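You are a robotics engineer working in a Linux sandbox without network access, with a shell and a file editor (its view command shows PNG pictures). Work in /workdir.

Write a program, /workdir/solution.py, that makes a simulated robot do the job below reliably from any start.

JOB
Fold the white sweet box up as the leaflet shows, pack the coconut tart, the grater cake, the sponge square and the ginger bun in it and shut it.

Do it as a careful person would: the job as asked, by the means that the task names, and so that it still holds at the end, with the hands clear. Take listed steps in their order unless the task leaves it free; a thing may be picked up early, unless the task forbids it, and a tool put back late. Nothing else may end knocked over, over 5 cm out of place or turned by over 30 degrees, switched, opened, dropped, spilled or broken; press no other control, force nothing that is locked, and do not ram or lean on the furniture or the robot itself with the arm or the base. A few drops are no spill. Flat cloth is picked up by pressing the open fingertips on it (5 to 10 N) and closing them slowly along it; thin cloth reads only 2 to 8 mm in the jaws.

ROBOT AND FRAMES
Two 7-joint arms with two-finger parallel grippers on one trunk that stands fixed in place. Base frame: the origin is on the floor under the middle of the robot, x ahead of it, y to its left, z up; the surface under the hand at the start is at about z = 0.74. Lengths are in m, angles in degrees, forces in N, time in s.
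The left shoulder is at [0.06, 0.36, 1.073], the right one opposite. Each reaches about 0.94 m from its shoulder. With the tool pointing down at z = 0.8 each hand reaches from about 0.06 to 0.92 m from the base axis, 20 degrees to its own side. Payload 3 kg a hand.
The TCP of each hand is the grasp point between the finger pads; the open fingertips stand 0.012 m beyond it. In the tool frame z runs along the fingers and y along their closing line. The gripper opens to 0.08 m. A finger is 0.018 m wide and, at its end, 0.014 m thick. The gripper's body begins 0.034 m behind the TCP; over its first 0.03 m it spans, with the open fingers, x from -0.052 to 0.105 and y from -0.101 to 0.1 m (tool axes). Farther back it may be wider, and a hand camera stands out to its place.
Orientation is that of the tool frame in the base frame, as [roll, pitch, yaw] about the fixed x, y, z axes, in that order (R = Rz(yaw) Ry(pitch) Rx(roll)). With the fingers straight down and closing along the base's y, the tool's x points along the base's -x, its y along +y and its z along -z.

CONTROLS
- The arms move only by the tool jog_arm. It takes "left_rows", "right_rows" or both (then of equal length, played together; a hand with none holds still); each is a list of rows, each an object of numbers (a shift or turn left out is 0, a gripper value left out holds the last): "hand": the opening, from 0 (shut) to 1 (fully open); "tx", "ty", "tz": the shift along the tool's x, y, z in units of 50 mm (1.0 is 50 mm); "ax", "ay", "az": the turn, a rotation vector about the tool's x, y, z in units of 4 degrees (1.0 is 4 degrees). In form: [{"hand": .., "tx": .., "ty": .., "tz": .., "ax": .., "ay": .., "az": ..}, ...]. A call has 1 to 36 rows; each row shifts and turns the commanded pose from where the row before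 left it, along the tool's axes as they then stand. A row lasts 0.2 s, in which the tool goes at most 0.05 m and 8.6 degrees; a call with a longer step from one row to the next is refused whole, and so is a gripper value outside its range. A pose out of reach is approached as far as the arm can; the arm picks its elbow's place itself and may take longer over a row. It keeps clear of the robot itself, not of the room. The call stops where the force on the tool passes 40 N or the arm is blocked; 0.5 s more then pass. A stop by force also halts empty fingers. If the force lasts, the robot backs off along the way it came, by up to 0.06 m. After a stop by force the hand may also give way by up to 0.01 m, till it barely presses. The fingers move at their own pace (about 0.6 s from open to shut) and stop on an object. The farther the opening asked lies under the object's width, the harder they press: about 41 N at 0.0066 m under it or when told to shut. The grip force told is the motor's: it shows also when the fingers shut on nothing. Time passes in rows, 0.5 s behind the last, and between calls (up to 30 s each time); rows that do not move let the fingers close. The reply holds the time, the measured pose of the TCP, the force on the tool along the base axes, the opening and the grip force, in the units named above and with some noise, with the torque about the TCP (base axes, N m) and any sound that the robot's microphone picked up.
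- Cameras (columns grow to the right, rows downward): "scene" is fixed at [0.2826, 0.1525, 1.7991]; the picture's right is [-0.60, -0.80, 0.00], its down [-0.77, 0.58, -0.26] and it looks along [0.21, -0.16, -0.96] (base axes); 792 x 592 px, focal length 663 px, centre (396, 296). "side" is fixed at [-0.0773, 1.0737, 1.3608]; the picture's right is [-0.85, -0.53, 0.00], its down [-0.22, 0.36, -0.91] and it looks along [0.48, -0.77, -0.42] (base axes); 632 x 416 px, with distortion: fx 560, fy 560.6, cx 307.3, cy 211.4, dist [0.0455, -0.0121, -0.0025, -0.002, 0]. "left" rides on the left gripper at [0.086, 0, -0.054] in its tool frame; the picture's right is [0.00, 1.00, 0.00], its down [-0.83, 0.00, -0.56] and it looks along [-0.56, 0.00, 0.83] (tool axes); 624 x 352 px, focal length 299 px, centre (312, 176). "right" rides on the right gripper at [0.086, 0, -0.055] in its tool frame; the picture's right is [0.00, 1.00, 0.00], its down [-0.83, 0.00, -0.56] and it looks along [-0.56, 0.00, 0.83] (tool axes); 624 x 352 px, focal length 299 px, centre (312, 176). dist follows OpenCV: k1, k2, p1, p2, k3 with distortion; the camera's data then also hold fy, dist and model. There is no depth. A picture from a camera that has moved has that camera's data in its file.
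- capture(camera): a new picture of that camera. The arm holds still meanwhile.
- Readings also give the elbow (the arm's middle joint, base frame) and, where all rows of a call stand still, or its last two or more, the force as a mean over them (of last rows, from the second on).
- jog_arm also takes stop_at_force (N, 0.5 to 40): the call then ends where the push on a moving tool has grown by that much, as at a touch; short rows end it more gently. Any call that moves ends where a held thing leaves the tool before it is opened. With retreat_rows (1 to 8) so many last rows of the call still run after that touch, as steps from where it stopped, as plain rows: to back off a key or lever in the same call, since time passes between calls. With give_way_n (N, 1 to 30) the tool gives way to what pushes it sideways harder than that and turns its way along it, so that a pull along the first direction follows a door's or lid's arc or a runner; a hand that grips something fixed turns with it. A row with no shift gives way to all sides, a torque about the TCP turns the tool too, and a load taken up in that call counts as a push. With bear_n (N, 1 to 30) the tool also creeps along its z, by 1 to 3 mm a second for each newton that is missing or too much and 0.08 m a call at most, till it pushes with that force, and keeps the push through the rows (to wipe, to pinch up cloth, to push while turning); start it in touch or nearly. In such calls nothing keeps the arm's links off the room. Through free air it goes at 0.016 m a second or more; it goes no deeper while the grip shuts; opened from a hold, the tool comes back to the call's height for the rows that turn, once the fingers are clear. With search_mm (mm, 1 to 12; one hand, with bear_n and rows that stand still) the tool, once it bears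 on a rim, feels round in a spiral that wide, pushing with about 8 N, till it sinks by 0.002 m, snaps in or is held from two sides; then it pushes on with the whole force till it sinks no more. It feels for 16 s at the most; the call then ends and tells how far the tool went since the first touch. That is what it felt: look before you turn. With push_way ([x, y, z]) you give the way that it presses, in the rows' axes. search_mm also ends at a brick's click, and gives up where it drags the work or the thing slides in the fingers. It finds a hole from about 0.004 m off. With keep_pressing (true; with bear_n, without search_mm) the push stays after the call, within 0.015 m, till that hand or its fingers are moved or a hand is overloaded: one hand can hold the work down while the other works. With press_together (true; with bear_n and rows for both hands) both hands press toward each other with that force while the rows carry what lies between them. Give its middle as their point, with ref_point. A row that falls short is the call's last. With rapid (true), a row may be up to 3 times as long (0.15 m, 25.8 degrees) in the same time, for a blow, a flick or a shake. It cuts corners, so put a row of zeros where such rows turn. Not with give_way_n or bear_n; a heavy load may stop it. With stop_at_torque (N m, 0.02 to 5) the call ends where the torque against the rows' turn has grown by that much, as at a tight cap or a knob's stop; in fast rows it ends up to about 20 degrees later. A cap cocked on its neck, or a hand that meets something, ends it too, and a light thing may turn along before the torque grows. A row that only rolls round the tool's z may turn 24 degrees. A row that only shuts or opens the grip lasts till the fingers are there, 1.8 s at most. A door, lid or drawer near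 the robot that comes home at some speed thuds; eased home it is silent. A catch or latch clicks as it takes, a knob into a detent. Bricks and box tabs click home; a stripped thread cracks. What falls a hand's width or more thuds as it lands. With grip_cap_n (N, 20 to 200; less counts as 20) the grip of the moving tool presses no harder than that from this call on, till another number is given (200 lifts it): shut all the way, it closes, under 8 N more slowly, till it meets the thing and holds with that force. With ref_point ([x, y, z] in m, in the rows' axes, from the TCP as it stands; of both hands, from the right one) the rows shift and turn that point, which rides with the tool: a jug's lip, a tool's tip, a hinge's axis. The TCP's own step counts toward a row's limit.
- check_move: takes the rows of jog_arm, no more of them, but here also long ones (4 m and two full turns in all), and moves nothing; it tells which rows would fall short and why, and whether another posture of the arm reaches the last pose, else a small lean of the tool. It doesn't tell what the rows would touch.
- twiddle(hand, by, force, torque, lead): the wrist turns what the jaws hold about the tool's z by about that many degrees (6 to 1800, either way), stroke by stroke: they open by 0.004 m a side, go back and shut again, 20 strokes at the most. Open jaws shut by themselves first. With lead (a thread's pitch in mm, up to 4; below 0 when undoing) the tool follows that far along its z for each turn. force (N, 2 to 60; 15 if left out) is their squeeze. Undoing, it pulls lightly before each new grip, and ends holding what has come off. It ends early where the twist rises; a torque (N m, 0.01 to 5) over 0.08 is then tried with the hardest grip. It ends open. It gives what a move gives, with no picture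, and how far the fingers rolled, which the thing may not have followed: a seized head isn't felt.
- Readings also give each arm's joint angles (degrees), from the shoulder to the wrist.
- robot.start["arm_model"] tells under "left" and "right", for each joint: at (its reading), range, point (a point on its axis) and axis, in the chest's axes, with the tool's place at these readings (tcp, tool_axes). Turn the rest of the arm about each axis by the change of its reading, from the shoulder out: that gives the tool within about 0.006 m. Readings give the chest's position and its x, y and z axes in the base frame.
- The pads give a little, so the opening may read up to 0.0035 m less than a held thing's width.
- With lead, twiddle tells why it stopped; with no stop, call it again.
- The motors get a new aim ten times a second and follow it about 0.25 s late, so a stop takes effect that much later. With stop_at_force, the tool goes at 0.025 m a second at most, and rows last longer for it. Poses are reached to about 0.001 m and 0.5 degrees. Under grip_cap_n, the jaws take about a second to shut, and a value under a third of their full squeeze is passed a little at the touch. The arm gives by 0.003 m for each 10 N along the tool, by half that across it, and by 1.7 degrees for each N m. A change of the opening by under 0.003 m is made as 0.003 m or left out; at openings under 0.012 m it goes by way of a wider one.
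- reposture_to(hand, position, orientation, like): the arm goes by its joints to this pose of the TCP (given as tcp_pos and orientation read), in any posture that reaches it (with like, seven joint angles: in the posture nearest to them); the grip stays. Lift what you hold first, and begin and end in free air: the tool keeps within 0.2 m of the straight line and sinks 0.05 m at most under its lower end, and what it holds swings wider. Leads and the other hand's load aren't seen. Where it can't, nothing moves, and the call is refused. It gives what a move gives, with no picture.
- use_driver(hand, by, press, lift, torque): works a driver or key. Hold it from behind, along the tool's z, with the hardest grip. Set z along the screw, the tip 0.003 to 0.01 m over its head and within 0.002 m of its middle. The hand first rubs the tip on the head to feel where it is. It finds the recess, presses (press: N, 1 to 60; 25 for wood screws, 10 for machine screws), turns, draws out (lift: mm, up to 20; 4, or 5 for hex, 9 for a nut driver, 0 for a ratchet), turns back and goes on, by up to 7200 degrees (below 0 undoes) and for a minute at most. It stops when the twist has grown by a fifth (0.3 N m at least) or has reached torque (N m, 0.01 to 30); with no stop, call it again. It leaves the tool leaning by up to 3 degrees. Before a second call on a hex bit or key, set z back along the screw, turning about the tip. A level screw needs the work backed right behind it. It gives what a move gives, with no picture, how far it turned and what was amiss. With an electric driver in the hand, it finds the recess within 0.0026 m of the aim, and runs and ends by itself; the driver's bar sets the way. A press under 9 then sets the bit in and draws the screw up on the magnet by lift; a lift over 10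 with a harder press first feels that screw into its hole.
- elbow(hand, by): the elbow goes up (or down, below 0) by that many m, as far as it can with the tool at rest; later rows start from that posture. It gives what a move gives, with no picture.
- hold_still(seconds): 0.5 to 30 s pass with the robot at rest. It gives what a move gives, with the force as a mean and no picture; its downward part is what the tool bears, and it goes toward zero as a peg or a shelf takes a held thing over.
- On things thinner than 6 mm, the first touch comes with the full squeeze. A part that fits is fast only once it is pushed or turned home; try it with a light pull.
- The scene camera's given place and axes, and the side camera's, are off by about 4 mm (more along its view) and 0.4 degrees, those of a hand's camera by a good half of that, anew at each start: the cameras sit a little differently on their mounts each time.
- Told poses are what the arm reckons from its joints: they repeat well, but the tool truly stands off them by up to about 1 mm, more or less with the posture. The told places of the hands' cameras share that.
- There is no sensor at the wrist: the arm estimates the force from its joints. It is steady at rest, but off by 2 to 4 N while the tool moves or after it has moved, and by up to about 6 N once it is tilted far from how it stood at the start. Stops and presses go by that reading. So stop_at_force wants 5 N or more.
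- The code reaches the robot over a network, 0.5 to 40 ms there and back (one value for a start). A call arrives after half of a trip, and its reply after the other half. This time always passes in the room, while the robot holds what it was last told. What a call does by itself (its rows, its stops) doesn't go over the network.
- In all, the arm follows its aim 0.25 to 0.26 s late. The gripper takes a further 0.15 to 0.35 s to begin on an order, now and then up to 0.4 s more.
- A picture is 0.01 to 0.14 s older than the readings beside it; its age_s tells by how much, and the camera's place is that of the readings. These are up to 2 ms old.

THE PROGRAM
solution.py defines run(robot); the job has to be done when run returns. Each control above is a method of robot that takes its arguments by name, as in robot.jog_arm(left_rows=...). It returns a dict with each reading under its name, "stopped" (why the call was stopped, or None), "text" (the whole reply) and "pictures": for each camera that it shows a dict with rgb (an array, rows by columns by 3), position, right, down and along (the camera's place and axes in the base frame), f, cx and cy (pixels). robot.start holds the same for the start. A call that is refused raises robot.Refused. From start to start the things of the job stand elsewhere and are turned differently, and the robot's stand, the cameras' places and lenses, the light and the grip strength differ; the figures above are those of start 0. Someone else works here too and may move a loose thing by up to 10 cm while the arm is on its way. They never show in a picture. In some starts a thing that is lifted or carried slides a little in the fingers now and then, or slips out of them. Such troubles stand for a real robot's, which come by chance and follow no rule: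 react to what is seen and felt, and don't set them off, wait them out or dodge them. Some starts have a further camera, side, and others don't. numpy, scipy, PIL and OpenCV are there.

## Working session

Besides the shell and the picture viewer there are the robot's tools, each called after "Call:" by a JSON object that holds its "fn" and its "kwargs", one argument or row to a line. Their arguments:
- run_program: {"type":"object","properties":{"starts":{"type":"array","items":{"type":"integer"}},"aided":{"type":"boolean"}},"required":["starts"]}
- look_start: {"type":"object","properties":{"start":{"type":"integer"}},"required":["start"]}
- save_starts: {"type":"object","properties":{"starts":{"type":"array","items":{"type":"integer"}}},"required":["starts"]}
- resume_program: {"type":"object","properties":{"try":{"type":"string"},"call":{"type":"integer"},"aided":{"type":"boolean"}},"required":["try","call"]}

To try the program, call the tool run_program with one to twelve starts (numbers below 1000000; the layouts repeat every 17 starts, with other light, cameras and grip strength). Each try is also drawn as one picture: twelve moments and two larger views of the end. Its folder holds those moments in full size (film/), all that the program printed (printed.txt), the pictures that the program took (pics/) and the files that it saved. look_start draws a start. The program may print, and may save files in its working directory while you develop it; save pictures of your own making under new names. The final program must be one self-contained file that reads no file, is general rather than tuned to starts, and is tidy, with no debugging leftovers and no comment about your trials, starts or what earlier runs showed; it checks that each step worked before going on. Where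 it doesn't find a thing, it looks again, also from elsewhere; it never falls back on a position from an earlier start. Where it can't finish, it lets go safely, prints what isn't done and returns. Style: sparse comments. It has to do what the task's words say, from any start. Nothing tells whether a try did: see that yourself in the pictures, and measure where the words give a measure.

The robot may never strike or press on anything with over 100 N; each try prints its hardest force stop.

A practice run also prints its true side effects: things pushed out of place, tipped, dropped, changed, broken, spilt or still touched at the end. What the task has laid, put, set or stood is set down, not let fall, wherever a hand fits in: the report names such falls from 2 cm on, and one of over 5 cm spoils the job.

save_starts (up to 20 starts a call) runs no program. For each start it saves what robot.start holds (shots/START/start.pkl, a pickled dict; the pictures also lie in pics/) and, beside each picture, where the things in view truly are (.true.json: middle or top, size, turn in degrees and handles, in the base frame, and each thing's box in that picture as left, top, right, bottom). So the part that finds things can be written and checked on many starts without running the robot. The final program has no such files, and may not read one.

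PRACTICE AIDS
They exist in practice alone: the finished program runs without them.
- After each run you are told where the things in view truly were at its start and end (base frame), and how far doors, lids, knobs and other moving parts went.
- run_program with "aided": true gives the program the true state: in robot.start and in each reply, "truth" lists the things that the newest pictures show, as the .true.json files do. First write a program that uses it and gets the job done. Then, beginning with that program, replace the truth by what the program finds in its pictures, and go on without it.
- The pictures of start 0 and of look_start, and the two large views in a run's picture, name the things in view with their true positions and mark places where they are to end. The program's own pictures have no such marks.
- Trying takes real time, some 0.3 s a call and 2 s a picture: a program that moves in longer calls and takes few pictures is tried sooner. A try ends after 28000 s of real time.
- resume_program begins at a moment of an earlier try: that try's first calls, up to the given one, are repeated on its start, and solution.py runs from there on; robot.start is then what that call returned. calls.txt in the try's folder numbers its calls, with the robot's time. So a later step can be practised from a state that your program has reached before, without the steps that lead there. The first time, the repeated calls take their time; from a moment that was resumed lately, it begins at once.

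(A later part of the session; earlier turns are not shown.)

```bash
cd /workdir; cat src/d_steps.py
```

```text
# ---------------------------------------------------------------- poses on the box
# A "ways" function gives the variants of one hand's job: for each key, the poses that it has to pass.

def gaze(point, yaw, distance, lean=0.0):
    """The pose from which the hand's camera looks at a point, facing yaw."""
    return at(point, LENS + distance * V(-0.56, 0, 0.83), tool(yaw, lean))


def foot(u, v, z, R, width=0):
    """The pose with the lowest corner of the fingertips at height z and their middle over (u, v)."""
    drop = 9 * abs(R[2, 0]) + (width / 2 + 14) * abs(R[2, 1])
    return at((u, v, z + drop), (0, 0, 12), R)


LOW_CARRY = 58


def raised(pose, z=LOW_CARRY):
    return V(*pose[0][:2], z), pose[1]


def from_above(*poses, height=70):
    return [moved(poses[0], dz=height), *poses]


def hold_ways(places, yaws, leans, width=70, z=3):
    """Ways to press the card down with the fingertips."""
    return {(u, v, yaw, lean, roll): from_above(foot(u, v, z, tool(yaw, lean, roll), width))
            for u, v in places for yaw in yaws for lean, roll in leans}


class Crease:
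    """A crease on the table at (u, v), whose panel lies toward yaw when flat; roll turns the hand round."""

    def __init__(self, u, v, yaw, length, roll=0):
        self.point, self.axes, self.length, self.roll = V(u, v, 1.5), Rz(yaw), length, roll

    def pose(self, out, up, lean, across=0.0, depth=12.0):
        """The jaws close across the crease; (out, up) is where the point (across, depth) of the tool goes."""
        lean = Ry(lean)
        p = V(out, 0, up) - lean @ V(across, 0, -depth)
        return self.point + self.axes @ p, self.axes @ lean @ tool(-90, 0, self.roll)

    def pad(self, a, squeeze):
        """The outer pad of the open jaws pressing on the panel's edge."""
        return self.pose(self.length * cosd(a) + 1.5 * sind(a) - squeeze, self.length * sind(a) - 3.5, 3, 37)

    def bite(self, a, lean, depth):
        """The panel's edge between the jaws, which need not lie along it."""
        slant = abs(90 - lean - a)
        r = self.length - (depth + 3 * sind(slant)) / cosd(slant) / 2
        return self.pose(r * cosd(a), r * sind(a), lean, 0, 12 - depth / 2)

    def pinch(self, a, depth=11):
        return moved(self.bite(a, 90 - a, depth), dz=2)

    def lay(self, a, lean, push, width, r):
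        """The outer fingertip on the back of a panel that is bent far over."""
        return self.pose(r * cosd(a) + 1.5 * sind(a), r * sind(a) - 1.5 * cosd(a) - push, lean, width / 2)


ROLLS = (0, 180)


def side(s, roll, v=0):
    return Crease(81.5 * s, v, 90 - 90 * s, 48.5, roll)


def front_end(roll):
    return Crease(0, -135.5, -90, 52.5, roll)


def front_wall(roll, v, z, across=0.0, lean=0.0):
    return Crease(0, 0, -90, 0, roll).pose(-v, z - 1.5, lean, across)


def flap(roll):
    return Crease(0, 298, 90, 40, roll)


def wing(s, roll):
    return Crease(77 * s, 235, 90 - 90 * s, 41, roll)


def stroke_ways():
    return {r: from_above(c.pad(0, -6), c.pad(0, 7), c.pad(50, 2)) for r in ROLLS for c in [side(1, r, 25)]}


def flip_ways(s):
    return {(r, top): from_above(c.bite(22, 22, 11), c.pinch(70), c.pinch(top))
            for top in (122, 110) for r in ROLLS for c in [side(s, r)]}


def tilted(crease, a):
    """The far side is held upright and lifted, so that the base turns up about the near side's crease."""
    return moved(crease.pinch(90), 163 * (cosd(a) - 1), 0, 163 * sind(a))


def tilt_ways():
    return {r: from_above(c.pinch(70), c.pinch(90), tilted(c, 46)) for r in ROLLS for c in [side(1, r, 22)]}


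def overfold_pose(s, yaw, a):
    """The shut fingers push a side far over."""
    u = 81.5 + (14 if yaw % 180 else 9) + 39 * cosd(a) + 1.5 * sind(a)
    return V(s * u, 10, 13.5 + 39 * sind(a) - 1.5 * cosd(a)), tool(yaw)


def overfold_ways(s, start=75):
    return {yaw: from_above(moved(way[0], 32 * s, 0, -6), *way)
            for yaw in (90, -90, 0, 180) for way in [[overfold_pose(s, yaw, a) for a in (start, 110, 166)]]}


EAR_TOP = {1: 158, -1: 108}


def ear_pose(s, e, roll, a, upright=86, lift=0):
    """The jaws, from above, on the ear at side s and end e."""
    name = f'{SIDES[s]} {ENDS[e]} ear'
    grasp = astride(s * (109 + e + lift), e * (129.5 + 4 * e), 90 - 90 * s, roll)
    return riding(name, {SIDES[s] + ' side': upright, name: a}, grasp)


def ear_ways(s, e, a=-5, side_angle=86):
    """The hand leans with a side that has sagged, or else stands it up."""
    return {(r, up): [ear_pose(s, e, r, a, up, 60)] + [ear_pose(s, e, r, b, up) for b in (a, 75, EAR_TOP[e])]
            for up in (min(side_angle, 86), 86) for r in (90, -90)}


def end_pose(roll, front, top, inner=0):
    """The jaws on the end of the front wall's strip."""
    angles = {'front': front, 'top': top, 'inner': inner}
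    return moved(riding('inner', angles, astride(0, -177, -90, roll + 90)), dz=1)


# the angles of the front, top and inner creases that the held strip is led through
FLIPPED, TOP_SET, WALL_SET, EASED = V(0, 68, 0), V(0, 145, -38), V(54, 58, 0), V(30, 54, 0)


def front_ways():
    return {r: from_above(c.pad(0, -5), c.pad(0, 7), c.bite(25, 22, 11),
                          *[end_pose(r, *angles) for angles in (FLIPPED, TOP_SET, WALL_SET)])
            for r in ROLLS for c in [front_end(r)]}


# the front wall's angle and the bend of the strip beyond it, as the strip is pushed over
ROLL_OVER = [(30, 60), (46, 72), (60, 84), (72, 94)]
# the place (v, z) of the outer fingertip, the opening and the lean, as the strip is hooked down
HOOK_DOWN = [(-102, 45, 46, 14), (-94, 42, 38, 17), (-89, 39, 31, 18), (-89, 33, 30, 12), (-89, 27, 30, 5)]


def roll_pose(roll, front, bend):
    """The back of the inner finger on the strip's end."""
    top = min(bend - 14, 90)
    _, v, z = spot_on('inner', {'front': front, 'top': top, 'inner': bend - top}, 0, -180, 0)
    return front_wall(roll, v - 14 * (front + bend < 180), z, -26)


def hook_pose(roll, v, z, width, lean):
    """The outer finger holds the wall up while the inner one takes the strip down."""
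    return front_wall(roll, v, z, width / 2, lean)


def roll_ways(front=25, bend=54):
    return {r: from_above(moved(roll_pose(r, front, bend), dv=-16), roll_pose(r, *ROLL_OVER[-1]),
                          hook_pose(r, *HOOK_DOWN[2]), front_wall(r, -83.5, 5), height=45) for r in ROLLS}


def gather_ways():
    """Ways for the outer finger to stand the wall up again when its strip has sprung back."""
    return {r: from_above(hook_pose(r, -130, 33, 76, 10), hook_pose(r, -90, 40, 76, 12),
                          front_wall(r, -83.5, 5), height=45) for r in ROLLS}


def tipped(pose, a, lift=0.0):
    """The pose when the tray is tipped about its front edge."""
    return moved(about(pose, (0, -88, 0), Rx(a)), dz=lift)


def tray_ways(tip=30):
    """Ways to hold the tray by its front wall."""
    return {(r, lean): from_above(g, tipped(g, tip, tip), g) for lean in (0, 20) for r in ROLLS
            for g in [about(front_wall(r, -83.5, 27.5), (0, -83.5, 40), Ry(-lean))]}


UPRIGHT = V(86, 4, -14)


def flap_pose(roll, back, lid, bend, tip=0, out=0):
    """The jaws on the flap."""
    grasp = astride(0, 323 + out, 90, roll + 90)
    return tipped(riding('flap', {'back': back, 'lid': lid, 'flap': bend}, grasp), tip, tip)


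def flap_ways(back=-3, lid=0, bend=0, tip=30):
    return {r: [flap_pose(r, back, lid, bend, tip, 50), flap_pose(r, back, lid, bend, tip), flap_pose(r, *UPRIGHT),
                c.pinch(70, 15), c.pinch(122, 15), c.pose(-30, 5, 0)] for r in ROLLS for c in [flap(r)]}


def wing_ways(s):
    return {r: [c.pose(35, 130, 0), c.pinch(70, 15), c.pinch(122, 15)] for r in ROLLS for c in [wing(s, r)]}


def behind(total, tip=0):
    """The shut fingers on the outside of the lid, which stands at the angle `total` to the base."""
    R = tool(90, np.interp(total + tip, (35, 55, 90, 130, 180), (55, 45, 30, 22, 8)))
    lid = np.interp(total, (0, 40, 90, 140, 180), (0, 8, 20, 50, 90))
    r = np.interp(total, (0, 90, 140, 180), (130, 148, 140, 135))
    p, P = tipped(riding('lid', {'back': total - lid, 'lid': lid}, (V(0, 135.5 + r, 0), np.eye(3))), tip, tip)
    return at(p - 9 * abs(P[:, 2] @ R[:, 0]) * P[:, 2], (0, 0, 12), R)


def raise_ways(start, tip, top):
    first = behind(start, tip)
    return {0: [moved(first, dv=75, dz=30), first, behind(start + 25, tip), behind(70), behind(top)]}


def rim_ways():
    return {0: from_above(at((0, -88, 51), (0, 0, 12), tool(-90, 35, 180)))}


def cheek(s, back, lid, u, lean):
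    """A corner of the shut fingertips on a wing, at the distance u from the middle."""
    R = tool(90 - 102 * s, lean, 180)
    corner = np.sign(R.T @ V(-s, -0.01, 0)) * V(9, 14, 0) + V(0, 0, 12)
    return at(spot_on('lid', {'back': back, 'lid': lid}, s * u, 263.5, 23.5), corner, R)


LID_PATH = [(62, 28), (75, 36), (82, 46), (86, 58), (88, 72), (89, 77)]


def cheek_ways(s, back=43, lid=17):
    return {lean: from_above(cheek(s, back, lid, 115, lean), cheek(s, back, lid, 77, lean), cheek(s, 80, 40, 77, lean),
                             cheek(s, 88, 72, 77, lean), height=40) for lean in (22, 15)}


def lid_press(lid, yaw):
    return at(spot_on('lid', {'back': 90, 'lid': lid}, 0, 270.5, 0), (0, 0, 12), tool(yaw))


def press_ways(lid=67):
    return {yaw: from_above(lid_press(lid, yaw), lid_press(90, yaw), height=55) for yaw in (0, 180, 90, -90)}


def place_ways():
    return {yaw: [(V(u, 36, z), tool(yaw + 90 * (u < 0))) for u in (34, -34) for z in (110, 23)] for yaw in [45]}


# stage: (the hand that holds, its ways, the ways of each job of the other hand)
PAIRS = {'stroke': ('right', hold_ways([(-45, -45)], (225, 250, 200), [(25, 180), (35, 180)]), stroke_ways()),
         'tilt': ('right', hold_ways([(-104, -45)], (225, 200), [(25, 180)], 0), tilt_ways()),
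         'back': ('right', hold_ways([(0, -174)], [-90], [(10, 0), (5, 180)]),
                  *[ways for s in SIDES for ways in (overfold_ways(s), ear_ways(s, 1))]),
         'front': ('left', hold_ways([(0, 126)], [90], [(18, 180), (25, 0)]),
                   ear_ways(1, -1), ear_ways(-1, -1), front_ways(), roll_ways()),
         'lid': ('right', tray_ways(), flap_ways(), wing_ways(1), wing_ways(-1), raise_ways(-22, 30, 100)),
         'bend': ('right', rim_ways(), raise_ways(20, 0, 135)),
         'shut': ('right', cheek_ways(-1), cheek_ways(1))}
SINGLES = {'far flip': (flip_ways(1), HANDS), 'near flip': (flip_ways(-1), HANDS), 'pack': (place_ways(), ['right'])}


# ---------------------------------------------------------------- handling the card

class Hands(Eyes):
    """Moves that several steps share."""

    def peek(self, hands, point, yaws, distance=330, leans=(0, 20, -12)):
        """Bring a hand's camera to bear on a point of the work frame, with the fingers out of its way."""
        ways = {(yaw, lean): [gaze(point, yaw, distance, lean)] for yaw in yaws for lean in leans}
        hand = self.start(self.choose(ways, hands))
        if self.width(hand) < 60:
            self.grip(hand, 76)
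        return hand

    def arrive(self, plan):
        """Go to the plan's first pose and look again from there; a held box may also be checked by the other cameras."""
        hand = self.start(plan, busy=self.holder is not None)
        try:
            shift = self.look(hand, self.holder or 'scene')
        except Trouble:
            if not self.holder:
                raise
            shift = self.look(self.holder, 'scene')
        if shift > 20:
            raise Trouble('the box has been moved')
        return hand

    def begin(self, ways):
        """Choose a way for a job of the free hand, or of either, and go there; gives the hand and the way's key."""
        plan = self.choose(ways, [OTHER[self.holder]], True) if self.holder else self.choose(ways)
        return self.arrive(plan), plan.key

    def pair(self, stage):
        return self.choose_pair(*PAIRS[stage], together=stage == 'shut')

    def hold_down(self, stage, width=70, depth=8):
        plan = self.pair(stage)[0]
        hand = self.arrive(plan)
        self.grip(hand, width)
        self.go(hand, moved(plan.poses[-1], dz=6))
        self.holder = hand
        self.go(hand, moved(plan.poses[-1], dz=-depth), step=3)
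        self.st('hold', hand)  #D
        if self.lag(hand)[2] < depth / 3:
            raise Trouble('the fingers do not bear on the card')

    def seize(self, hand, pose, thickness=2, opening=32, back=35):
        """Come in along the fingers and shut them on the card."""
        self.go(hand, (pose[0] - back * pose[1][:, 2], pose[1]), width=opening)
        self.wait(0.5)
        self.go(hand, pose, step=15)
        self.grip(hand, 0)
        self.st('seize', hand)  #D
        self.feel(hand, thickness)

    def feel(self, hand, thickness=2, slant=2.5):
        if not thickness - 1.2 < self.width(hand) < thickness + slant:
            raise Trouble('the card is not in the jaws')

    def let_go(self, hand, height=70):
        """Free the hand from the card and lift it."""
        if 1 < self.width(hand) < 20:
            self.grip(hand, self.width(hand) + 20)
        elif self.pose(hand)[0][2] > 280:
            return
        p, R = self.pose(hand)
        p = p - 22 * R[:, 2]
        for rise, step in ((0, 6), (height - 20, 40)):
            with suppress(OutOfReach):
                self.go(hand, (p + V(0, 0, rise), R), step=step)
        self.holder = None if hand == self.holder else self.holder

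    def withdraw(self):
        """Let go of everything and put both arms aside."""
        for hand in sorted(HANDS, key=lambda hand: hand == self.holder):
            self.let_go(hand)
        self.holder = None
        self.park_both()

    def check(self, name, low, high, *cameras, loose=()):
        """Look at a crease that has been worked; it has to rest between two angles."""
        self.look(*cameras, loose=(name, *loose))
        if not low < self.angles[name] < high:
            raise Trouble(f'the {name} rests at {self.angles[name]:.0f} degrees')

    def drag(self, hand, crease, top, push):
        """Press a pad on a flat panel's edge till the arm gives by `push`, and take it up; gives the pad's offset."""
        squeeze = push + 1.3
        self.go(hand, crease.pad(0, -3), step=3)
        for a in (0, *span(0, min(top, 24), 4), *span(min(top, 24), top, 8)):
            self.go(hand, crease.pad(a, squeeze), step=2.5)
            'drag' in PEEK and self.st('drag %d %.1f' % (a, squeeze), *HANDS)  #D
            squeeze += np.clip(np.interp(a, (16, 28), (push, 2.2)) - self.lag(hand) @ crease.axes[:, 0], -1.5, 1)
        return squeeze

    def stroke(self, hand, crease, top, push=3.2):
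        """Raise a flat panel by its edge; True if that stayed on the pad.

        Eased down from a first small lift, the edge stays just off the table, so that the pad gets under its corner."""
        self.grip(hand, 74)
        self.go(hand, moved(crease.pad(0, -5), dz=6))
        self.go(hand, crease.pad(0, -4), step=3)
< truncated lines 365-812 >
...       back -= tip / 10
        hand, roll = self.begin(flap_ways(back, lid, bend, tip))
        crease = flap(roll)
        self.tip(0, tip)
        self.seize(hand, flap_pose(roll, back, lid, bend, tip), opening=76, back=50)
        steps, start = span(0, 1, 0.05), V(back, lid, bend)
        self.move({self.holder: [tipped(self.grasp, tip * (1 - t), tip * (1 - t)) for t in steps],
                   hand: [flap_pose(roll, *(start + (UPRIGHT - start) * t), tip * (1 - t)) for t in steps]}, step=20)
        self.wait(1)
        self.st('back up', *HANDS)  #D
        self.feel(hand)
        self.go(hand, *[flap_pose(roll, *(UPRIGHT * (1 - t) + V(0, 0, 70 * t))) for t in steps[:-1]], step=20)
        self.go(hand, crease.pinch(70, 15), step=6)
        self.swing(hand, crease, 70, 122, 15)
        self.st('122', *HANDS)  #D
        self.feel(hand)
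        self.shift(hand, dz=-4, step=3)
        self.go(hand, crease.lay(124, -32, 3, 8, 25), width=8, step=3)
        self.go(hand, crease.lay(132, -31, 4, 8, 28), crease.lay(142, -26, 5, 8, 29), step=3)
        self.go(hand, crease.lay(150, -12, 5, 16, 29), *[crease.lay(a, 0, 4, 16, 29) for a in span(150, 170, 6)],
                width=16, step=4)
        self.wait(4)
        self.st('flat', hand)  #D
        self.go(hand, *[crease.lay(a, 0, 0, 16, 29) for a in span(170, 135, 12)], step=6)
        self.shift(hand, dz=100, step=15)
        for name, a in (('flap', 100), ('back', 4), ('lid', 0)):
            self.expect(name, a, 4)
        self.check('flap', 88, 125, hand, 'scene')

    def fold_wing(self, s):
        """With the tray tipped the wing is off the table; the jaws close on it as the tray comes down."""
        name = SIDES[s] + ' wing'
        self.worked = [name]
        hand, roll = self.begin(wing_ways(s))
        crease = wing(s, roll)
        pinch = crease.pinch(70, 15)
        self.grip(hand, 50)
        self.tip(0, 12)
        self.go(hand, moved(pinch, 16 * s, 0, 70), moved(pinch, 16 * s), step=15)
        self.go(hand, moved(pinch, 8 * s), step=4)
        self.go(hand, moved(pinch, 4 * s), width=28, step=3)
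        self.st('half', hand)  #D
        self.move({self.holder: [self.grasp], hand: [pinch]}, step=6, turn=4, widths={hand: 0})
        self.wait(0.5)
        self.st('down', *HANDS)  #D
        self.feel(hand)
        self.expect(name, self.bend(hand, crease, 70, 122, 15))
        self.check(name, 58, 100, hand, 'scene')

    def raise_lid(self, top):
        """Push the lid up from behind, let its creases take a set and ease it back."""
        self.worked = ['back', 'lid']
        total = self.angles['back'] + self.angles['lid']
        tip = 30 if total < 22 else 0
        start = total - 22 if tip else total - 12
        ways = raise_ways(start, tip, top)
        hand, _ = self.begin(ways)
        self.grip(hand, 0)
        if tip:
            self.tip(0, tip)
        self.go(hand, behind(start, tip), step=20)
        self.go(hand, *[behind(a, tip) for a in span(start, total + 8, 5)], step=15)
        if tip:
            self.move({self.holder: [tipped(self.grasp, t, t) for t in span(tip, 0, 4)],
                       hand: [behind(total + 45 - t * 37 / tip, t) for t in span(tip, 0, 4)]}, step=15)
        self.go(hand, *[behind(a) for a in span(total + 8 + 37 * bool(tip), top, 6)], step=15)
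        self.wait(4)
        self.st('raised', *HANDS)  #D
        rest = 0.75 * top - 38
        self.go(hand, *[behind(a) for a in span(top, rest - 10, 6)], step=15)
        self.shift(hand, dv=75, dz=30)
        self.expect('back', 0.75 * rest, 6)
        self.expect('lid', 0.25 * rest, 6)
        self.check('back', 15, 90, 'scene', hand, self.holder, loose=['lid'])

    def bend_lid(self):
        self.make_room(SHUT_SPOT, 'bend', 'pack', 'shut')
        plan = self.pair('bend')[0]
        hand = self.arrive(plan)
        self.grip(hand, 40)
        self.go(hand, moved(plan.poses[1], dz=6))
        self.holder = hand
        self.go(hand, moved(plan.poses[1], dz=-4), step=3)
        self.st('rim', hand)  #D
        self.raise_lid(135)
        self.let_go(hand)
        self.make_room(SHUT_SPOT, 'shut', 'pack')
        self.make_room(SHUT_SPOT, 'pack', 'shut')

    def grasps(self, name):
        """The yaws at which the open fingers come down round a sweet clear of the other sweets and of the walls."""
        point, turn = self.sweets[name]
        others, gaps = [self.things[other] for other in self.sweets if other != name], {}
        for yaw in turn + np.arange(0, 360, 45 if SWEETS[name][1] is BROWN else 90):
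            tips = point + grid((-9, 9), (-48, -34, 34, 48), [12]) @ Rz(yaw).T
            beyond = (np.abs((tips - self.origin) @ self.axes)[:, :2] - (81.5, 84)).max(1)
            gaps[yaw - self.spot[2]] = min(block_gap(tips, others).min(), np.abs(beyond).min() - 3)
        return [yaw for yaw, gap in gaps.items() if gap > min(max(gaps.values()) - 1, 6)]

    def pack_way(self, name, grasp, lean, place):
        """The poses that take a sweet to its place, low but for a hop over the wall; `grasp` is squared to its sides."""
        point, turn = self.sweets[name]
        u, v, z = self.local((point, np.eye(3)))[0]
        if SWEETS[name][1] is not BROWN:
            grasp += (turn - self.spot[2] - grasp + 45) % 90 - 45
        here, there = foot(u, v, z + 5 - lean / 10, tool(grasp, lean)), (V(*SWEETS[name][3], 20), tool(place))
        outside = [p for p in np.linspace(there[0], here[0], 40) if np.abs(p[:2]).max() > 138]
        gate = (outside[0], there[1]) if outside else here
        hop = LOW_CARRY if self.in_box(point) else 80
        return [raised(here, 110), here, raised(here), raised(gate), raised(gate, hop), raised(there, hop), there]

    def pack_ways(self, name):
        """Ways to pack a sweet; the camera keeps off the lid."""
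        inside, (u, v) = self.in_box(self.sweets[name][0]), SWEETS[name][3]
        places = [yaw for yaw in ((45, 225) if u * v > 0 else (135, -45)) if v < 0 or sind(yaw) > 0]
        grasps = [yaw for yaw in self.grasps(name) if not inside or sind(yaw) > -0.1]
        return {(grasp, lean, place): self.pack_way(name, grasp, lean, place)
                for lean in ((0,) if inside else (0, 20)) for grasp in grasps for place in places}

    def locate(self, name):
        """Find a sweet, from ever more places; the board and the other sweets may have been moved too."""
        self.things.pop(name, None)
        self.park_both()
        views = self.views(*CAMERAS)
        self.find_board(views)
        for other in set(self.sweets) - self.packed:
            self.find_sweet(views, other)
        for hand, y in (('right', -200), ('left', 200), ('right', 100)):
            if self.find_sweet(views, name):
                return
            self.overlook(hand, 600, y, 450)
            views = self.views(hand)
        if not self.find_sweet(views, name):
            raise Trouble(f'the {name} was not found')

    def stays(self, hand, name, limit):
        """Look whether a sweet is still where it was."""
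        was = self.sweets.pop(name)[0]
        return self.find_sweet(self.views(hand), name, was) and np.linalg.norm(self.sweets[name][0] - was) < limit

    def in_place(self, name):
        point = self.local((self.sweets[name][0], np.eye(3)))[0]
        return np.linalg.norm(point[:2] - SWEETS[name][3]) < 12

    def pack(self, name):
        """Look at a sweet from above and again from close by, then take it; two like looks from above also do."""
        before, laid = np.inf, False
        for _ in range(7):
            if name not in self.sweets:
                self.locate(name)
            if laid and self.in_place(name):
                return self.packed.add(name)
            plan = self.choose(self.pack_ways(name), near=('board', *SWEETS))
            hand = self.start(plan)
            self.grip(hand, 68)
            if self.stays(hand, name, 12):
                log(self.n, 'sweet', self.sweet_error(name))  #D
                point, (above, *way) = self.sweets[name][0], self.pack_way(name, *plan.key)
                self.go(hand, above, moved(way[0], dz=24), step=18)
                if self.stays(hand, name, 6) or np.linalg.norm(point - before) < 4:
                    self.transfer(hand, name, *way)
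                    laid = True
                else:
                    self.go(hand, above)
                before = point
        raise Trouble(f'the {name} does not stay put')

    def transfer(self, hand, name, grasp, lifted, gate, hop, over, place):
        """Take a sweet to its place and look whether it is there; if that is cut short, put it back."""
        self.go(hand, grasp, step=12)
        self.sweets.pop(name, None)
        home, self.laden = self.world(grasp), hand
        try:
            self.take(hand, name)
            self.go(hand, lifted, step=15)
            self.go(hand, gate, step=30)
            self.keep(hand, name)
            if self.look(*CAMERAS) > 20:
                raise Trouble('the box has been moved')
            self.go(hand, gate, hop, over, raised(over), step=22)
            self.keep(hand, name)
            self.go(hand, moved(place, dz=8), step=18)
            self.go(hand, moved(place, dz=0.5), step=3)
            self.st('placed', hand)  #D
        except Trouble:
            if self.squeeze(hand) > 0.3:
                home = self.local(home)
                self.go(hand, raised(self.pose(hand), 80), raised(home, 80), home, step=15)
            raise
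        finally:
            self.laden = None
            self.grip(hand, self.width(hand) + 14)
            self.go(hand, raised(self.pose(hand), 110), step=20)
        self.find_sweet(self.views(hand), name, self.world(place)[0])
        name in self.sweets and log(self.n, 'sweet', self.sweet_error(name))  #D

    def squeeze(self, hand):
        """The grip's force, as a mean of some readings."""
        return np.mean([self.call('hold_still', seconds=0.5)[hand + '_grip_force'] for _ in range(3)])

    def take(self, hand, name):
        """Close the jaws bit by bit till they hold the sweet too lightly to dent it."""
        for width in SWEETS[name][2]:
            self.grip(hand, width)
            self.wait(0.7)
            force = self.squeeze(hand)
            log(self.n, 'take', width, self.width(hand), force)  #D
            if force > 0.5 and width < 50:
                break
        self.keep(hand, name)

    def keep(self, hand, name):
        force = self.squeeze(hand)
        log(self.n, 'keep', self.width(hand), force)  #D
        if force < 0.3:
            raise Trouble(f'the {name} is not between the jaws')

    def fold_lid_in(self):
        """Both hands press the wings in and take the lid down till the wings are inside the walls."""
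        self.worked = ['back', 'lid', *WINGS]
        self.make_room(SHUT_SPOT, 'shut')
        self.park_both()
        self.peek(HANDS, (0, 130, 70), (20, -20, 50), 380)
        self.look(*CAMERAS, loose=['back', 'lid'])
        back, lid = self.angles['back'], self.angles['lid']
        plans = self.choose_pair('right', cheek_ways(-1, back, lid), cheek_ways(1, back, lid), together=True)
        self.start(plans[0])
        self.start(plans[1], True)
        if self.look(*CAMERAS) > 20:
            raise Trouble('the box has been moved')

        def both(stages, **pace):
            ways = {plan.hand: [cheek(s, *stage, plan.key) for stage in stages] for s, plan in zip((-1, 1), plans)}
            self.move(ways, **pace)

        back, lid = self.angles['back'], self.angles['lid']
        both([(back, lid, 115)], widths=dict.fromkeys(HANDS, 0), step=15)
        both([(back, lid, 96)], step=10)
        both([(back, lid, 77.5)], step=3)
        self.st('squeezed', *HANDS)  #D
        for stage in LID_PATH:
            if sum(stage) > back + lid + 8:
                both([(*stage, 77.5)], step=8)
                self.st('path', *HANDS)  #D
        self.wait(6)
        self.st('set', *HANDS)  #D
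        both([(*LID_PATH[-1], 100)], step=5)
        self.move({hand: [moved(self.pose(hand), dz=70)] for hand in HANDS})
        for name, a in (('back', 90), ('lid', 67), ('far wing', 90), ('near wing', 90)):
            self.expect(name, a)
        self.check('lid', 52, 95, *CAMERAS, loose=['back', *WINGS])
        if min(self.angles[name] for name in WINGS) < 76:
            raise Trouble('a wing is outside its wall')

    def shut_lid(self):
        lid = min(self.angles['lid'], 85)
        hand, yaw = self.begin(press_ways(lid))
        self.grip(hand, 0)
        self.go(hand, moved(lid_press(lid, yaw), dz=12), step=20)
        self.go(hand, *[lid_press(a, yaw) for a in span(lid - 4, 91.5, 4)], step=3)
        self.wait(4)
        self.st('pressed', hand)  #D
        self.shift(hand, dz=80)
        self.expect('lid', 90)
        self.expect('flap', 92)
        self.check('lid', 84, 180, self.peek(HANDS, (0, -30, 40), (20, 40, 0, -20, 160), 240, (-25, -15)), 'scene')

    def steps(self):
        return {'finding the blank': [self.survey],
                **{f'folding the {name} side': [self.fold_side, s] for s, name in SIDES.items()},
                'folding the back ears': [self.fold_back_corners],
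                'rolling the front wall over': [self.fold_front],
                'folding the back wall, the flap and the wings': [self.fold_lid_parts],
                'bending the lid': [self.bend_lid],
                **{f'packing the {name}': [self.pack, name] for name in SWEETS},
                'tucking the wings in': [self.fold_lid_in],
                'shutting the lid': [self.shut_lid]}

    def recover(self):
        """Let go, and find out how things stand now."""
        self.withdraw()
        if self.done:
            views = self.views('scene')
            for hand, yaws in zip(HANDS, ((-40, -70), (50, 20))):
                with suppress(Trouble):
                    views += self.views(self.peek([hand], (0, 40, 20), yaws, 400))
            self.look(views=views, loose=self.worked)

    def attempt(self, label, step, *args):
        """Try a step till it is done, or till it has failed some times at the same point."""
        failures = []
        while failures.count(len(self.done)) < TRIES:
            try:
                if failures:
                    self.recover()
                self.once(step, *args)
                return True
            except Trouble as trouble:
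                print(f'While {label}: {trouble}')
                log(self.n, 'TROUBLE', trouble)  #D
                self.st('halt', *HANDS)  #D
                failures.append(len(self.done))
        return False

    def work(self):
        steps = self.steps()
        for label, step in list(steps.items()):
            if not self.attempt(label, *step):
                break
            del steps[label]
        with suppress(Trouble):
            self.withdraw()
        print('Not done: ' + '; '.join(steps) if steps else 'Done.')
```

```bash
cd /workdir; sed -n 360,815p src/d_steps.py
```

```text
        Eased down from a first small lift, the edge stays just off the table, so that the pad gets under its corner."""
        self.grip(hand, 74)
        self.go(hand, moved(crease.pad(0, -5), dz=6))
        self.go(hand, crease.pad(0, -4), step=3)
        self.st('table', hand)  #D
        crease.point[2] += np.clip(self.lag(hand)[2] - 2, -1.5, 2)
        squeeze = self.drag(hand, crease, 8, push)
        self.go(hand, crease.pad(4, squeeze), step=2)
        self.go(hand, crease.pad(4, -3), step=2)
        self.st('prelude', hand)  #D
        squeeze = self.drag(hand, crease, top, push)
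        self.wait(1.5)
        self.st('stroke', hand)  #D
        held = self.last[hand + '_grip_force'] > 1.2
        self.go(hand, crease.pad(top, min(squeeze, 1)), crease.pad(top * 0.7, -1), crease.pad(top * 0.4, -7), step=6)
        self.shift(hand, dz=50)
        return held

    def flip(self, hand, crease, a):
        """Shut the jaws on a slightly raised panel and lift, so that it turns up between them."""
        lean = min(22, a) if a < 45 else max(90 - a, -20)
        depth = min(11, (crease.length * sind(a) - 1.5 - 14 * sind(lean)) / cosd(lean))
        self.grip(hand, 34)
        self.go(hand, moved(crease.bite(a, lean, depth), dz=8))
        self.go(hand, crease.bite(a, lean, depth), step=3)
        self.grip(hand, 0)
        self.st('shut', hand)  #D
        self.go(hand, *[moved(crease.bite(b, lean, depth), dz=1) for b in span(a - 1, 90 - lean, 10)], step=6)
        self.wait(0.5)
        self.st('flip', hand)  #D
        self.feel(hand, slant=8)
        return 90 - lean, depth

    def swing(self, hand, crease, a, b, depth=11):
        self.go(hand, *[crease.pinch(c, depth) for c in span(a - 0.1, b, 5)], step=8, turn=5)

    def bend(self, hand, crease, a, top, depth=11):
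        """Bend a held panel over, let the crease take a set and ease the panel back; gives its likely angle."""
        self.swing(hand, crease, a, top, depth)
        self.wait(4)
        self.st('bent', hand)  #D
        self.feel(hand, slant=8)
        self.swing(hand, crease, top, 0.6 * top, depth)
        self.let_go(hand)
        return 0.59 * top - 3

    # ------------------------------------------------------------ finding room on the table

    def clearance(self, spot, overhang=15):
        """How far the box would be there from other things, and from hanging too far over the table's edge."""
        P = np.vstack([(C + np.roll(C, 1, 0) * t) / (1 + t) for C in corners(self.angles).values() for t in (0, 0.5, 2)])
        P = V(*spot[:2], self.table) + P @ Rz(spot[2]).T
        others = self.blocks(but=('tray', 'lid', *self.packed))
        x, low, high = self.top
        to_edge = min(P[:, 0].min() - x, P[:, 1].min() - low, high - P[:, 1].max())
        return min(block_gap(P, others).min(), overhang + to_edge)

    def room(self, spot, stages):
        """The least room that the arms would have for some stages with the box there; failing ones go to the front."""
        here, self.spot = self.spot, V(*spot)
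        try:
            least = np.inf
            for stage in list(stages):
                least = min(least, (self.pair(stage)[0] if stage in PAIRS else self.choose(*SINGLES[stage])).room)
            return least
        except Trouble:
            stages.insert(0, stages.pop(stages.index(stage)))
            return 0
        finally:
            self.spot = here

    def slide_path(self, spot):
        """Spots on a way to another that keeps off other things, or None."""
        least = min(self.clearance(self.spot), 12) - 3
        for via in ((self.spot + spot) / 2, V(*spot[:2], self.spot[2]), V(*self.spot[:2], spot[2]),
                    V(self.spot[0], spot[1], self.spot[2]), V(spot[0], *self.spot[1:])):
            way = [a + (b - a) * t for a, b in ((self.spot, via), (via, spot)) for t in (0.25, 0.5, 0.75, 1)]
            if min(map(self.clearance, way)) > least:
                return way
        return None

    def along(self, pose, spot):
        """Where a pose ends up when it goes with the box to another spot."""
        return self.local((V(*spot[:2], self.table) + Rz(spot[2]) @ pose[0], Rz(spot[2]) @ pose[1]))

    def make_room(self, best, *stages):
        """Move the box, if need be, to where the arms can do the first of the stages, and if possible all."""
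        def fine(spot, stages, margin):
            return self.clearance(spot) > margin - 8 and self.room(spot, stages) > margin

        if fine(self.spot, [stages[0]], 10):
            return
        spots = V(*best) + grid(np.arange(-160, 101, 32), np.arange(-105, 211, 35), np.arange(-36, 37, 12))
        from_best, from_here = (np.linalg.norm((spots - s) * (1, 1, 3), axis=1) for s in (best, self.spot))
        spots = spots[np.argsort(from_best + 0.2 * from_here)]
        spots = [spot for spot in spots if self.clearance(spot) > 12][:90]
        for wanted, margin, count in ((list(stages), 15, 20), ([stages[0]], 15, 45), ([stages[0]], 3, 90)):
            if margin < 10 and fine(self.spot, wanted, margin):
                return
            for spot in spots[:count]:
                if fine(spot, wanted, margin) and self.carry(spot):
                    return
        if self.room(self.spot, [stages[0]]) <= 0:
            raise Trouble('there is no room to go on')

    def carry(self, spot):
        """Slide the box to a spot by a side, or by its front wall once that is made; False if there is no way."""
        way, walled = self.slide_path(spot), self.angles['front'] > 80
        if walled:
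            handles = {key: (poses[1], tipped(poses[1], 3, 3)) for key, poses in tray_ways().items()}
        else:
            handles = {(s, r): (g, moved(g, dz=1.5)) for s in SIDES for a in [self.angles[SIDES[s] + ' side']] if a > 50
                       for r in ROLLS for g in [side(s, r, 40).pinch(a, 14)]}
        try:
            plan = way and self.choose({key: from_above(g) + [self.along(up, s) for s in way[1::2]]
                                        for key, (g, up) in handles.items()})
        except Trouble:
            return False
        if not plan:
            return False
        log(self.n, 'carry', self.spot, spot)  #D
        hand, (g, up) = self.arrive(plan), handles[plan.key]
        self.seize(hand, g, 9 if walled else 2)
        self.go(hand, up, *[self.along(up, s) for s in way], self.along(g, spot), step=14, turn=3)
        self.spot = V(*spot)
        self.note_box()
        self.let_go(hand)
        self.look(hand, 'scene')
        return True

    def nudge(self):
        """Push the flat blank by an edge to where its far side can be folded."""
        stages, least = ['far flip', 'stroke'], min(self.clearance(self.spot, 200), 12) - 3
        for reach in (30, 55, 80, 110, 150):
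            for yaw, edge in ((0, (130, 65)), (-90, (0, -191)), (180, (-130, 65)), (90, (0, 338))):
                d = Rz(yaw)[:, 0]
                spot = self.spot - reach * self.axes @ d
                if self.clearance(spot, 130) < least or self.room(spot, stages) < 15:
                    continue
                push = {(lean, r): [foot(*(edge + d[:2] * (9 + k)), z, tool(yaw, lean, r), 76)
                                    for k, z in ((10, 70), (10, 5), (10, 0), (-reach, 0))]
                        for lean in (0, -12) for r in ROLLS}
                try:
                    plan = self.choose(push)
                except Trouble:
                    continue
                log(self.n, 'nudge', yaw, reach)  #D
                hand = self.arrive(plan)
                self.grip(hand, 76)
                self.go(hand, plan.poses[1])
                self.go(hand, plan.poses[2], step=3)
                self.go(hand, plan.poses[3], step=6)
                self.st('nudged', hand)  #D
                self.spot = self.spot - reach * self.axes @ d
                self.go(hand, moved(self.pose(hand), *(5 * d[:2]), 5), moved(self.pose(hand), dz=70))
                return self.look(hand, 'scene')


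# ---------------------------------------------------------------- the job

# where both arms reach best: for the tray's walls, for the lid, and for shutting
TRAY_SPOT, LID_SPOT, SHUT_SPOT = (560, 200, 4), (575, 195, 2), (560, 120, 20)
TRIES = 4


class Job(Hands):
    def __init__(self, robot):
        super().__init__(robot)
        self.done, self.packed, self.worked = set(), set(), ()
        self.outlooks = cycle([(560, 250, -150), (640, 380, -60), (520, 130, -300)])

    def once(self, step, *args):
        if (step.__name__, *args) not in self.done:
            log(self.n, '==', step.__name__, *args, 't=%.0f' % self.last['t'])  #D
            step(*args)
            self.done.add((step.__name__, *args))
            self.worked, self.barred = (), {hand: [] for hand in HANDS}

    def overlook(self, hand, x, y, distance):
        """Bring a hand's camera high over a place on the table."""
        self.start(self.choose({0: [self.local(gaze((x, y, self.table), 0, distance, 18))]}, [hand]))

    def survey(self):
        """Find the table, what stands on it and the blank; each further look is from other places."""
        self.park_both()
        views = [self.view('scene')]
        for x, *ys in islice(self.outlooks, 2):
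            for hand, y in zip(HANDS, ys):
                self.overlook(hand, x, y, 500)
            views += [self.view(hand) for hand in HANDS]
            self.find_top(views)
            if self.find_leaflet(views) & self.find_board(views):
                break
        self.search_box(self.blind(views), (self.top[0] - 20, 800), (-100, 500), (-75, 75))
        self.note_box()
        close = views[:1]
        for hand, v in zip(HANDS, (140, -140)):
            for yaws in ((-80, -55, -30), (0, 25), (80, 55, 110)):
                with suppress(Trouble):
                    plan = self.choose({(yaw, lean): [gaze((80, v, 0), yaw, d, lean) for d in (330, 150)]
                                        for yaw in yaws for lean in (0, 20, -12)}, [hand])
                    close.append(self.view(self.start(plan)))
                    self.go(hand, plan.poses[1])
                    close.append(self.view(hand))
                    self.go(hand, plan.poses[0])
        if self.fit(self.blind(close)) < 0.7:
            raise Trouble('the blank was not found')
        self.learn(1)
        self.doubt = dict.fromkeys(CREASES, 0.7)
        self.note_box()
        for name in SWEETS:
            self.find_sweet(views, name)

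    def lift_far_side(self):
        if self.room(self.spot, ['far flip', 'stroke']) < 8:
            self.nudge()
        self.hold_down('stroke')
        hand, roll = self.begin(stroke_ways())
        for push in (4.4, 5.4, 3.2, 6, 4.8):
            held = self.stroke(hand, side(1, roll, 25), 53, push)
            self.expect('far side', 22 if held else 4)
            self.look(hand, self.holder, loose=['far side'])
            if self.angles['far side'] > 14:
                return self.let_go(self.holder)
        raise Trouble('the far side slips off the pad')

    def fold_side(self, s):
        name = SIDES[s] + ' side'
        self.worked = ['far side', name]
        if self.angles[name] < 12:
            self.lift_far_side() if s > 0 else self.lift_near_side()
        hand, (roll, top) = self.begin(flip_ways(s))
        a, depth = self.flip(hand, side(s, roll), self.angles[name])
        self.expect(name, self.bend(hand, side(s, roll), a, top, depth))
        self.check(name, 52, 100, hand, 'scene')

    def lift_near_side(self):
        self.make_room(TRAY_SPOT, 'tilt', 'near flip', 'back', 'front', 'lid')
        self.hold_down('tilt', 0)
        hand, roll = self.begin(tilt_ways())
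        crease = side(1, roll, 22)
        self.seize(hand, crease.pinch(70), opening=40)
        self.swing(hand, crease, 70, 90)
        self.go(hand, *[tilted(crease, t) for t in span(0, 48, 8)], step=10)
        self.wait(3)
        self.st('tilt', *HANDS)  #D
        self.feel(hand)
        self.go(hand, *[tilted(crease, t) for t in span(48, 24, 8)], step=15)
        holder = self.holder
        self.shift(holder, dz=30, step=6)
        self.shift(holder, -30, -60, 50)
        self.holder = None
        self.go(hand, tilted(crease, 12), tilted(crease, 2), step=15)
        self.go(hand, tilted(crease, 0), step=3)
        self.swing(hand, crease, 90, 70)
        self.let_go(hand)
        self.expect('near side', 20)
        self.check('near side', 12, 45, *CAMERAS)
        self.make_room(TRAY_SPOT, 'near flip', 'back', 'front', 'lid')

    def fold_back_corners(self):
        self.make_room(TRAY_SPOT, 'back', 'front', 'lid')
        self.hold_down('back', 78, 9)
        for s in SIDES:
            self.once(self.overfold_side, s)
        for s in SIDES:
            self.once(self.fold_ear, s, 1)
        self.let_go(self.holder)

    def overfold_side(self, s):
        """Push a side so far over that it rests upright."""
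        name = SIDES[s] + ' side'
        self.worked, start = [name], min(self.angles[name] + 18, 89)
        ways = overfold_ways(s, start)
        hand, yaw = self.begin(ways)
        self.grip(hand, 0)
        self.go(hand, ways[yaw][1], step=25)
        self.go(hand, *[overfold_pose(s, yaw, a) for a in span(start - 10, 146, 10)], step=10)
        for a in span(146, 167, 2.5):
            if self.lag(hand)[2] < 8.3 and self.height(hand) > 34.8:
                self.go(hand, overfold_pose(s, yaw, a))
        self.wait(4)
        self.st('over', hand)  #D
        height = self.height(hand)
        back = [overfold_pose(s, yaw, a) for a in span(160, 88, 10)]
        self.go(hand, *back, moved(back[-1], 8 * s), step=15)
        self.shift(hand, dz=60)
        self.expect(name, 86)
        for end in ENDS.values():
            self.expect(f'{SIDES[s]} {end} ear', -10, 6)
        self.check(name, 76, 100, hand, self.holder)
        if height > 36.5:
            raise Trouble(f'the {name} did not go far enough over')

    def fold_ear(self, s, e):
        name, top = f'{SIDES[s]} {ENDS[e]} ear', EAR_TOP[e]
        self.worked = [name]
        a = self.angles[name]
        hand, (roll, upright) = self.begin(ear_ways(s, e, a, self.angles[SIDES[s] + ' side']))

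        def turn(a, b):
            self.go(hand, *[ear_pose(s, e, roll, c, upright) for c in span(a, b, 8)], turn=8.3)

        self.seize(hand, ear_pose(s, e, roll, a, upright), opening=36)
        turn(a - 5, top)
        self.wait(3)
        self.st('ear', hand)  #D
        self.feel(hand)
        turn(top, 0.59 * top)
        self.let_go(hand, 60)
        self.expect(name, 0.59 * top - 3)
        self.check(name, 0.59 * top - 18, 0.59 * top + 15, hand, self.holder)

    def fold_front(self):
        self.make_room(TRAY_SPOT, 'front', 'lid')
        self.hold_down('front', depth=7)
        for s in SIDES:
            self.once(self.fold_ear, s, -1)
        if sum(self.angles[name] for name in ('front', 'top', 'inner')) < 62:
            self.once(self.raise_front)
        self.worked = ['front', 'top', 'inner', 'far front ear', 'near front ear']
        front, bend = self.angles['front'], self.angles['top'] + self.angles['inner']
        hand, roll = self.roll_front(front, bend) if front < 80 and bend < 98 else self.gather_front()
        try:
            self.lock_front(hand, roll)
        except Trouble:
            # the strip springs back and would wedge between half-open jaws
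            self.angles.update(front=50, top=48, inner=60)
            self.grip(hand, 36)
            self.go(hand, front_wall(roll, -55, 16), width=76, step=8)
            raise
        self.let_go(hand, 100)
        for name in (*self.worked, 'far side', 'near side'):
            self.expect(name, 89.5, 1)

    def raise_front(self):
        self.worked = ['front', 'top']
        hand, roll = self.begin(front_ways())
        crease = front_end(roll)
        for _ in range(6):
            if self.angles['top'] + self.angles['inner'] > 16:
                break
            held = self.stroke(hand, crease, 68)
            self.expect('top', 21 if held else 4)
            self.expect('inner', 1 if held else 0, 1)
            self.look(hand, self.holder, loose=['top'])
        else:
            raise Trouble('the front strip slips off the pad')
        self.flip(hand, crease, self.angles['top'] + self.angles['inner'])
        for a, b, pause in ((FLIPPED, TOP_SET, 3), (TOP_SET, FLIPPED, 0), (FLIPPED, WALL_SET, 3), (WALL_SET, EASED, 0)):
            self.go(hand, *[end_pose(roll, *(a + (b - a) * t)) for t in span(0, 1, 0.085)], step=8, turn=5)
            if pause:
                self.wait(pause)
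            self.st('led', hand)  #D
            self.feel(hand, slant=8)
        self.let_go(hand, 50)
        for name, a in (('front', 25), ('top', 50), ('inner', 5), ('far side', 80), ('near side', 80),
                        ('far front ear', 61), ('near front ear', 61)):
            self.expect(name, a, 4)
        self.check('top', 30, 100, *CAMERAS, loose=['front'])

    def ease(self, hand, pose, width=None):
        """Push the strip to a pose; where it catches on the ears, let them slip back and push again."""
        for _ in range(4):
            self.go(hand, pose, width=width, step=6, turn=4)
            self.st('roll', hand)  #D
            if self.lag(hand)[2] < 7.5:
                return
            self.shift(hand, 0, -8, 12, step=6)
            self.st('eased', hand)  #D
        raise Trouble('the strip catches on the ears')

    def roll_front(self, front, bend):
        ways = roll_ways(front, bend)
        hand, roll = self.begin(ways)
        self.grip(hand, 52)
        self.go(hand, ways[roll][1], step=20)
        for stage in ROLL_OVER:
            if sum(stage) > front + bend:
                self.ease(hand, roll_pose(roll, *stage))
        for v, z, width, lean in HOOK_DOWN:
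            self.ease(hand, hook_pose(roll, v, z, width, lean), width)
        return hand, roll

    def gather_front(self):
        ways = gather_ways()
        hand, roll = self.begin(ways)
        self.grip(hand, 76)
        self.go(hand, *ways[roll][1:3], step=8)
        self.st('gather', hand)  #D
        for width, z, lean in ((62, 40, 12), (48, 38, 10), (36, 30, 0)):
            self.go(hand, hook_pose(roll, -91, z, width, lean), width=width, step=5)
            self.st('gather', hand)  #D
        return hand, roll

    def lock_front(self, hand, roll):
        """Pinch the wall together; held lightly, its tabs stand over their slots, and the palm presses them home."""
        self.go(hand, front_wall(roll, -74, 17), step=4)
        self.st('hooked', hand)  #D
        self.let_go(self.holder)
        for z in (16, 11, 10, 10, 10, 10, 10, 10):
            self.go(hand, front_wall(roll, -83.5, z), step=3)
            self.grip(hand, 0)
            self.wait(2)
            self.st('pinched', hand)  #D
            shut = self.width(hand) < 10.5
            self.grip(hand, self.width(hand) + 5)
            if shut:
                break
        for width in (8.3, 7.8, 7.2, 8.6, 6.5, 8, 5.5, 7.5, 9, 7):
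            self.go(hand, front_wall(roll, -83.5, 12), step=3)
            self.grip(hand, width)
            self.wait(1)
            self.st('light', hand)  #D
            for z in (8, 5, 3, 1):
                if self.lag(hand)[2] < 7:
                    self.go(hand, front_wall(roll, -83.5, z), step=3)
            self.st('palm', hand)  #D
            self.grip(hand, 14)
            if self.clicks >= 2:
                break
        else:
            raise Trouble('the tabs do not click')
        self.go(hand, front_wall(roll, -83.5, 0), step=3)
        self.st('top', hand)  #D

    def fold_lid_parts(self):
        self.make_room(LID_SPOT, 'lid', 'bend')
        plan = self.pair('lid')[0]
        hand, self.grasp = self.arrive(plan), plan.poses[1]
        self.seize(hand, self.grasp, 9, 34)
        self.holder = hand
        try:
            self.once(self.fold_flap)
            for s in SIDES:
                self.once(self.fold_wing, s)
            self.raise_lid(100)
        except Trouble:
            self.let_go(OTHER[hand])
            self.go(hand, self.grasp, step=8, turn=4)
            raise
        self.let_go(hand)

    def tip(self, a, b):
        self.go(self.holder, *[tipped(self.grasp, t, t if max(a, b) > 15 else 1) for t in span(a - 0.1, b, 5)], turn=4)

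    def fold_flap(self):
        """Stand the back wall up by the flap; lay it down again to bend the flap over."""
        self.worked = ['back', 'lid', 'flap']
        back, lid, bend = (self.angles[name] for name in self.worked)
        tip = max(0, 30 - back - lid)
        back -= tip / 10
        hand, roll = self.begin(flap_ways(back, lid, bend, tip))
        crease = flap(roll)
        self.tip(0, tip)
```

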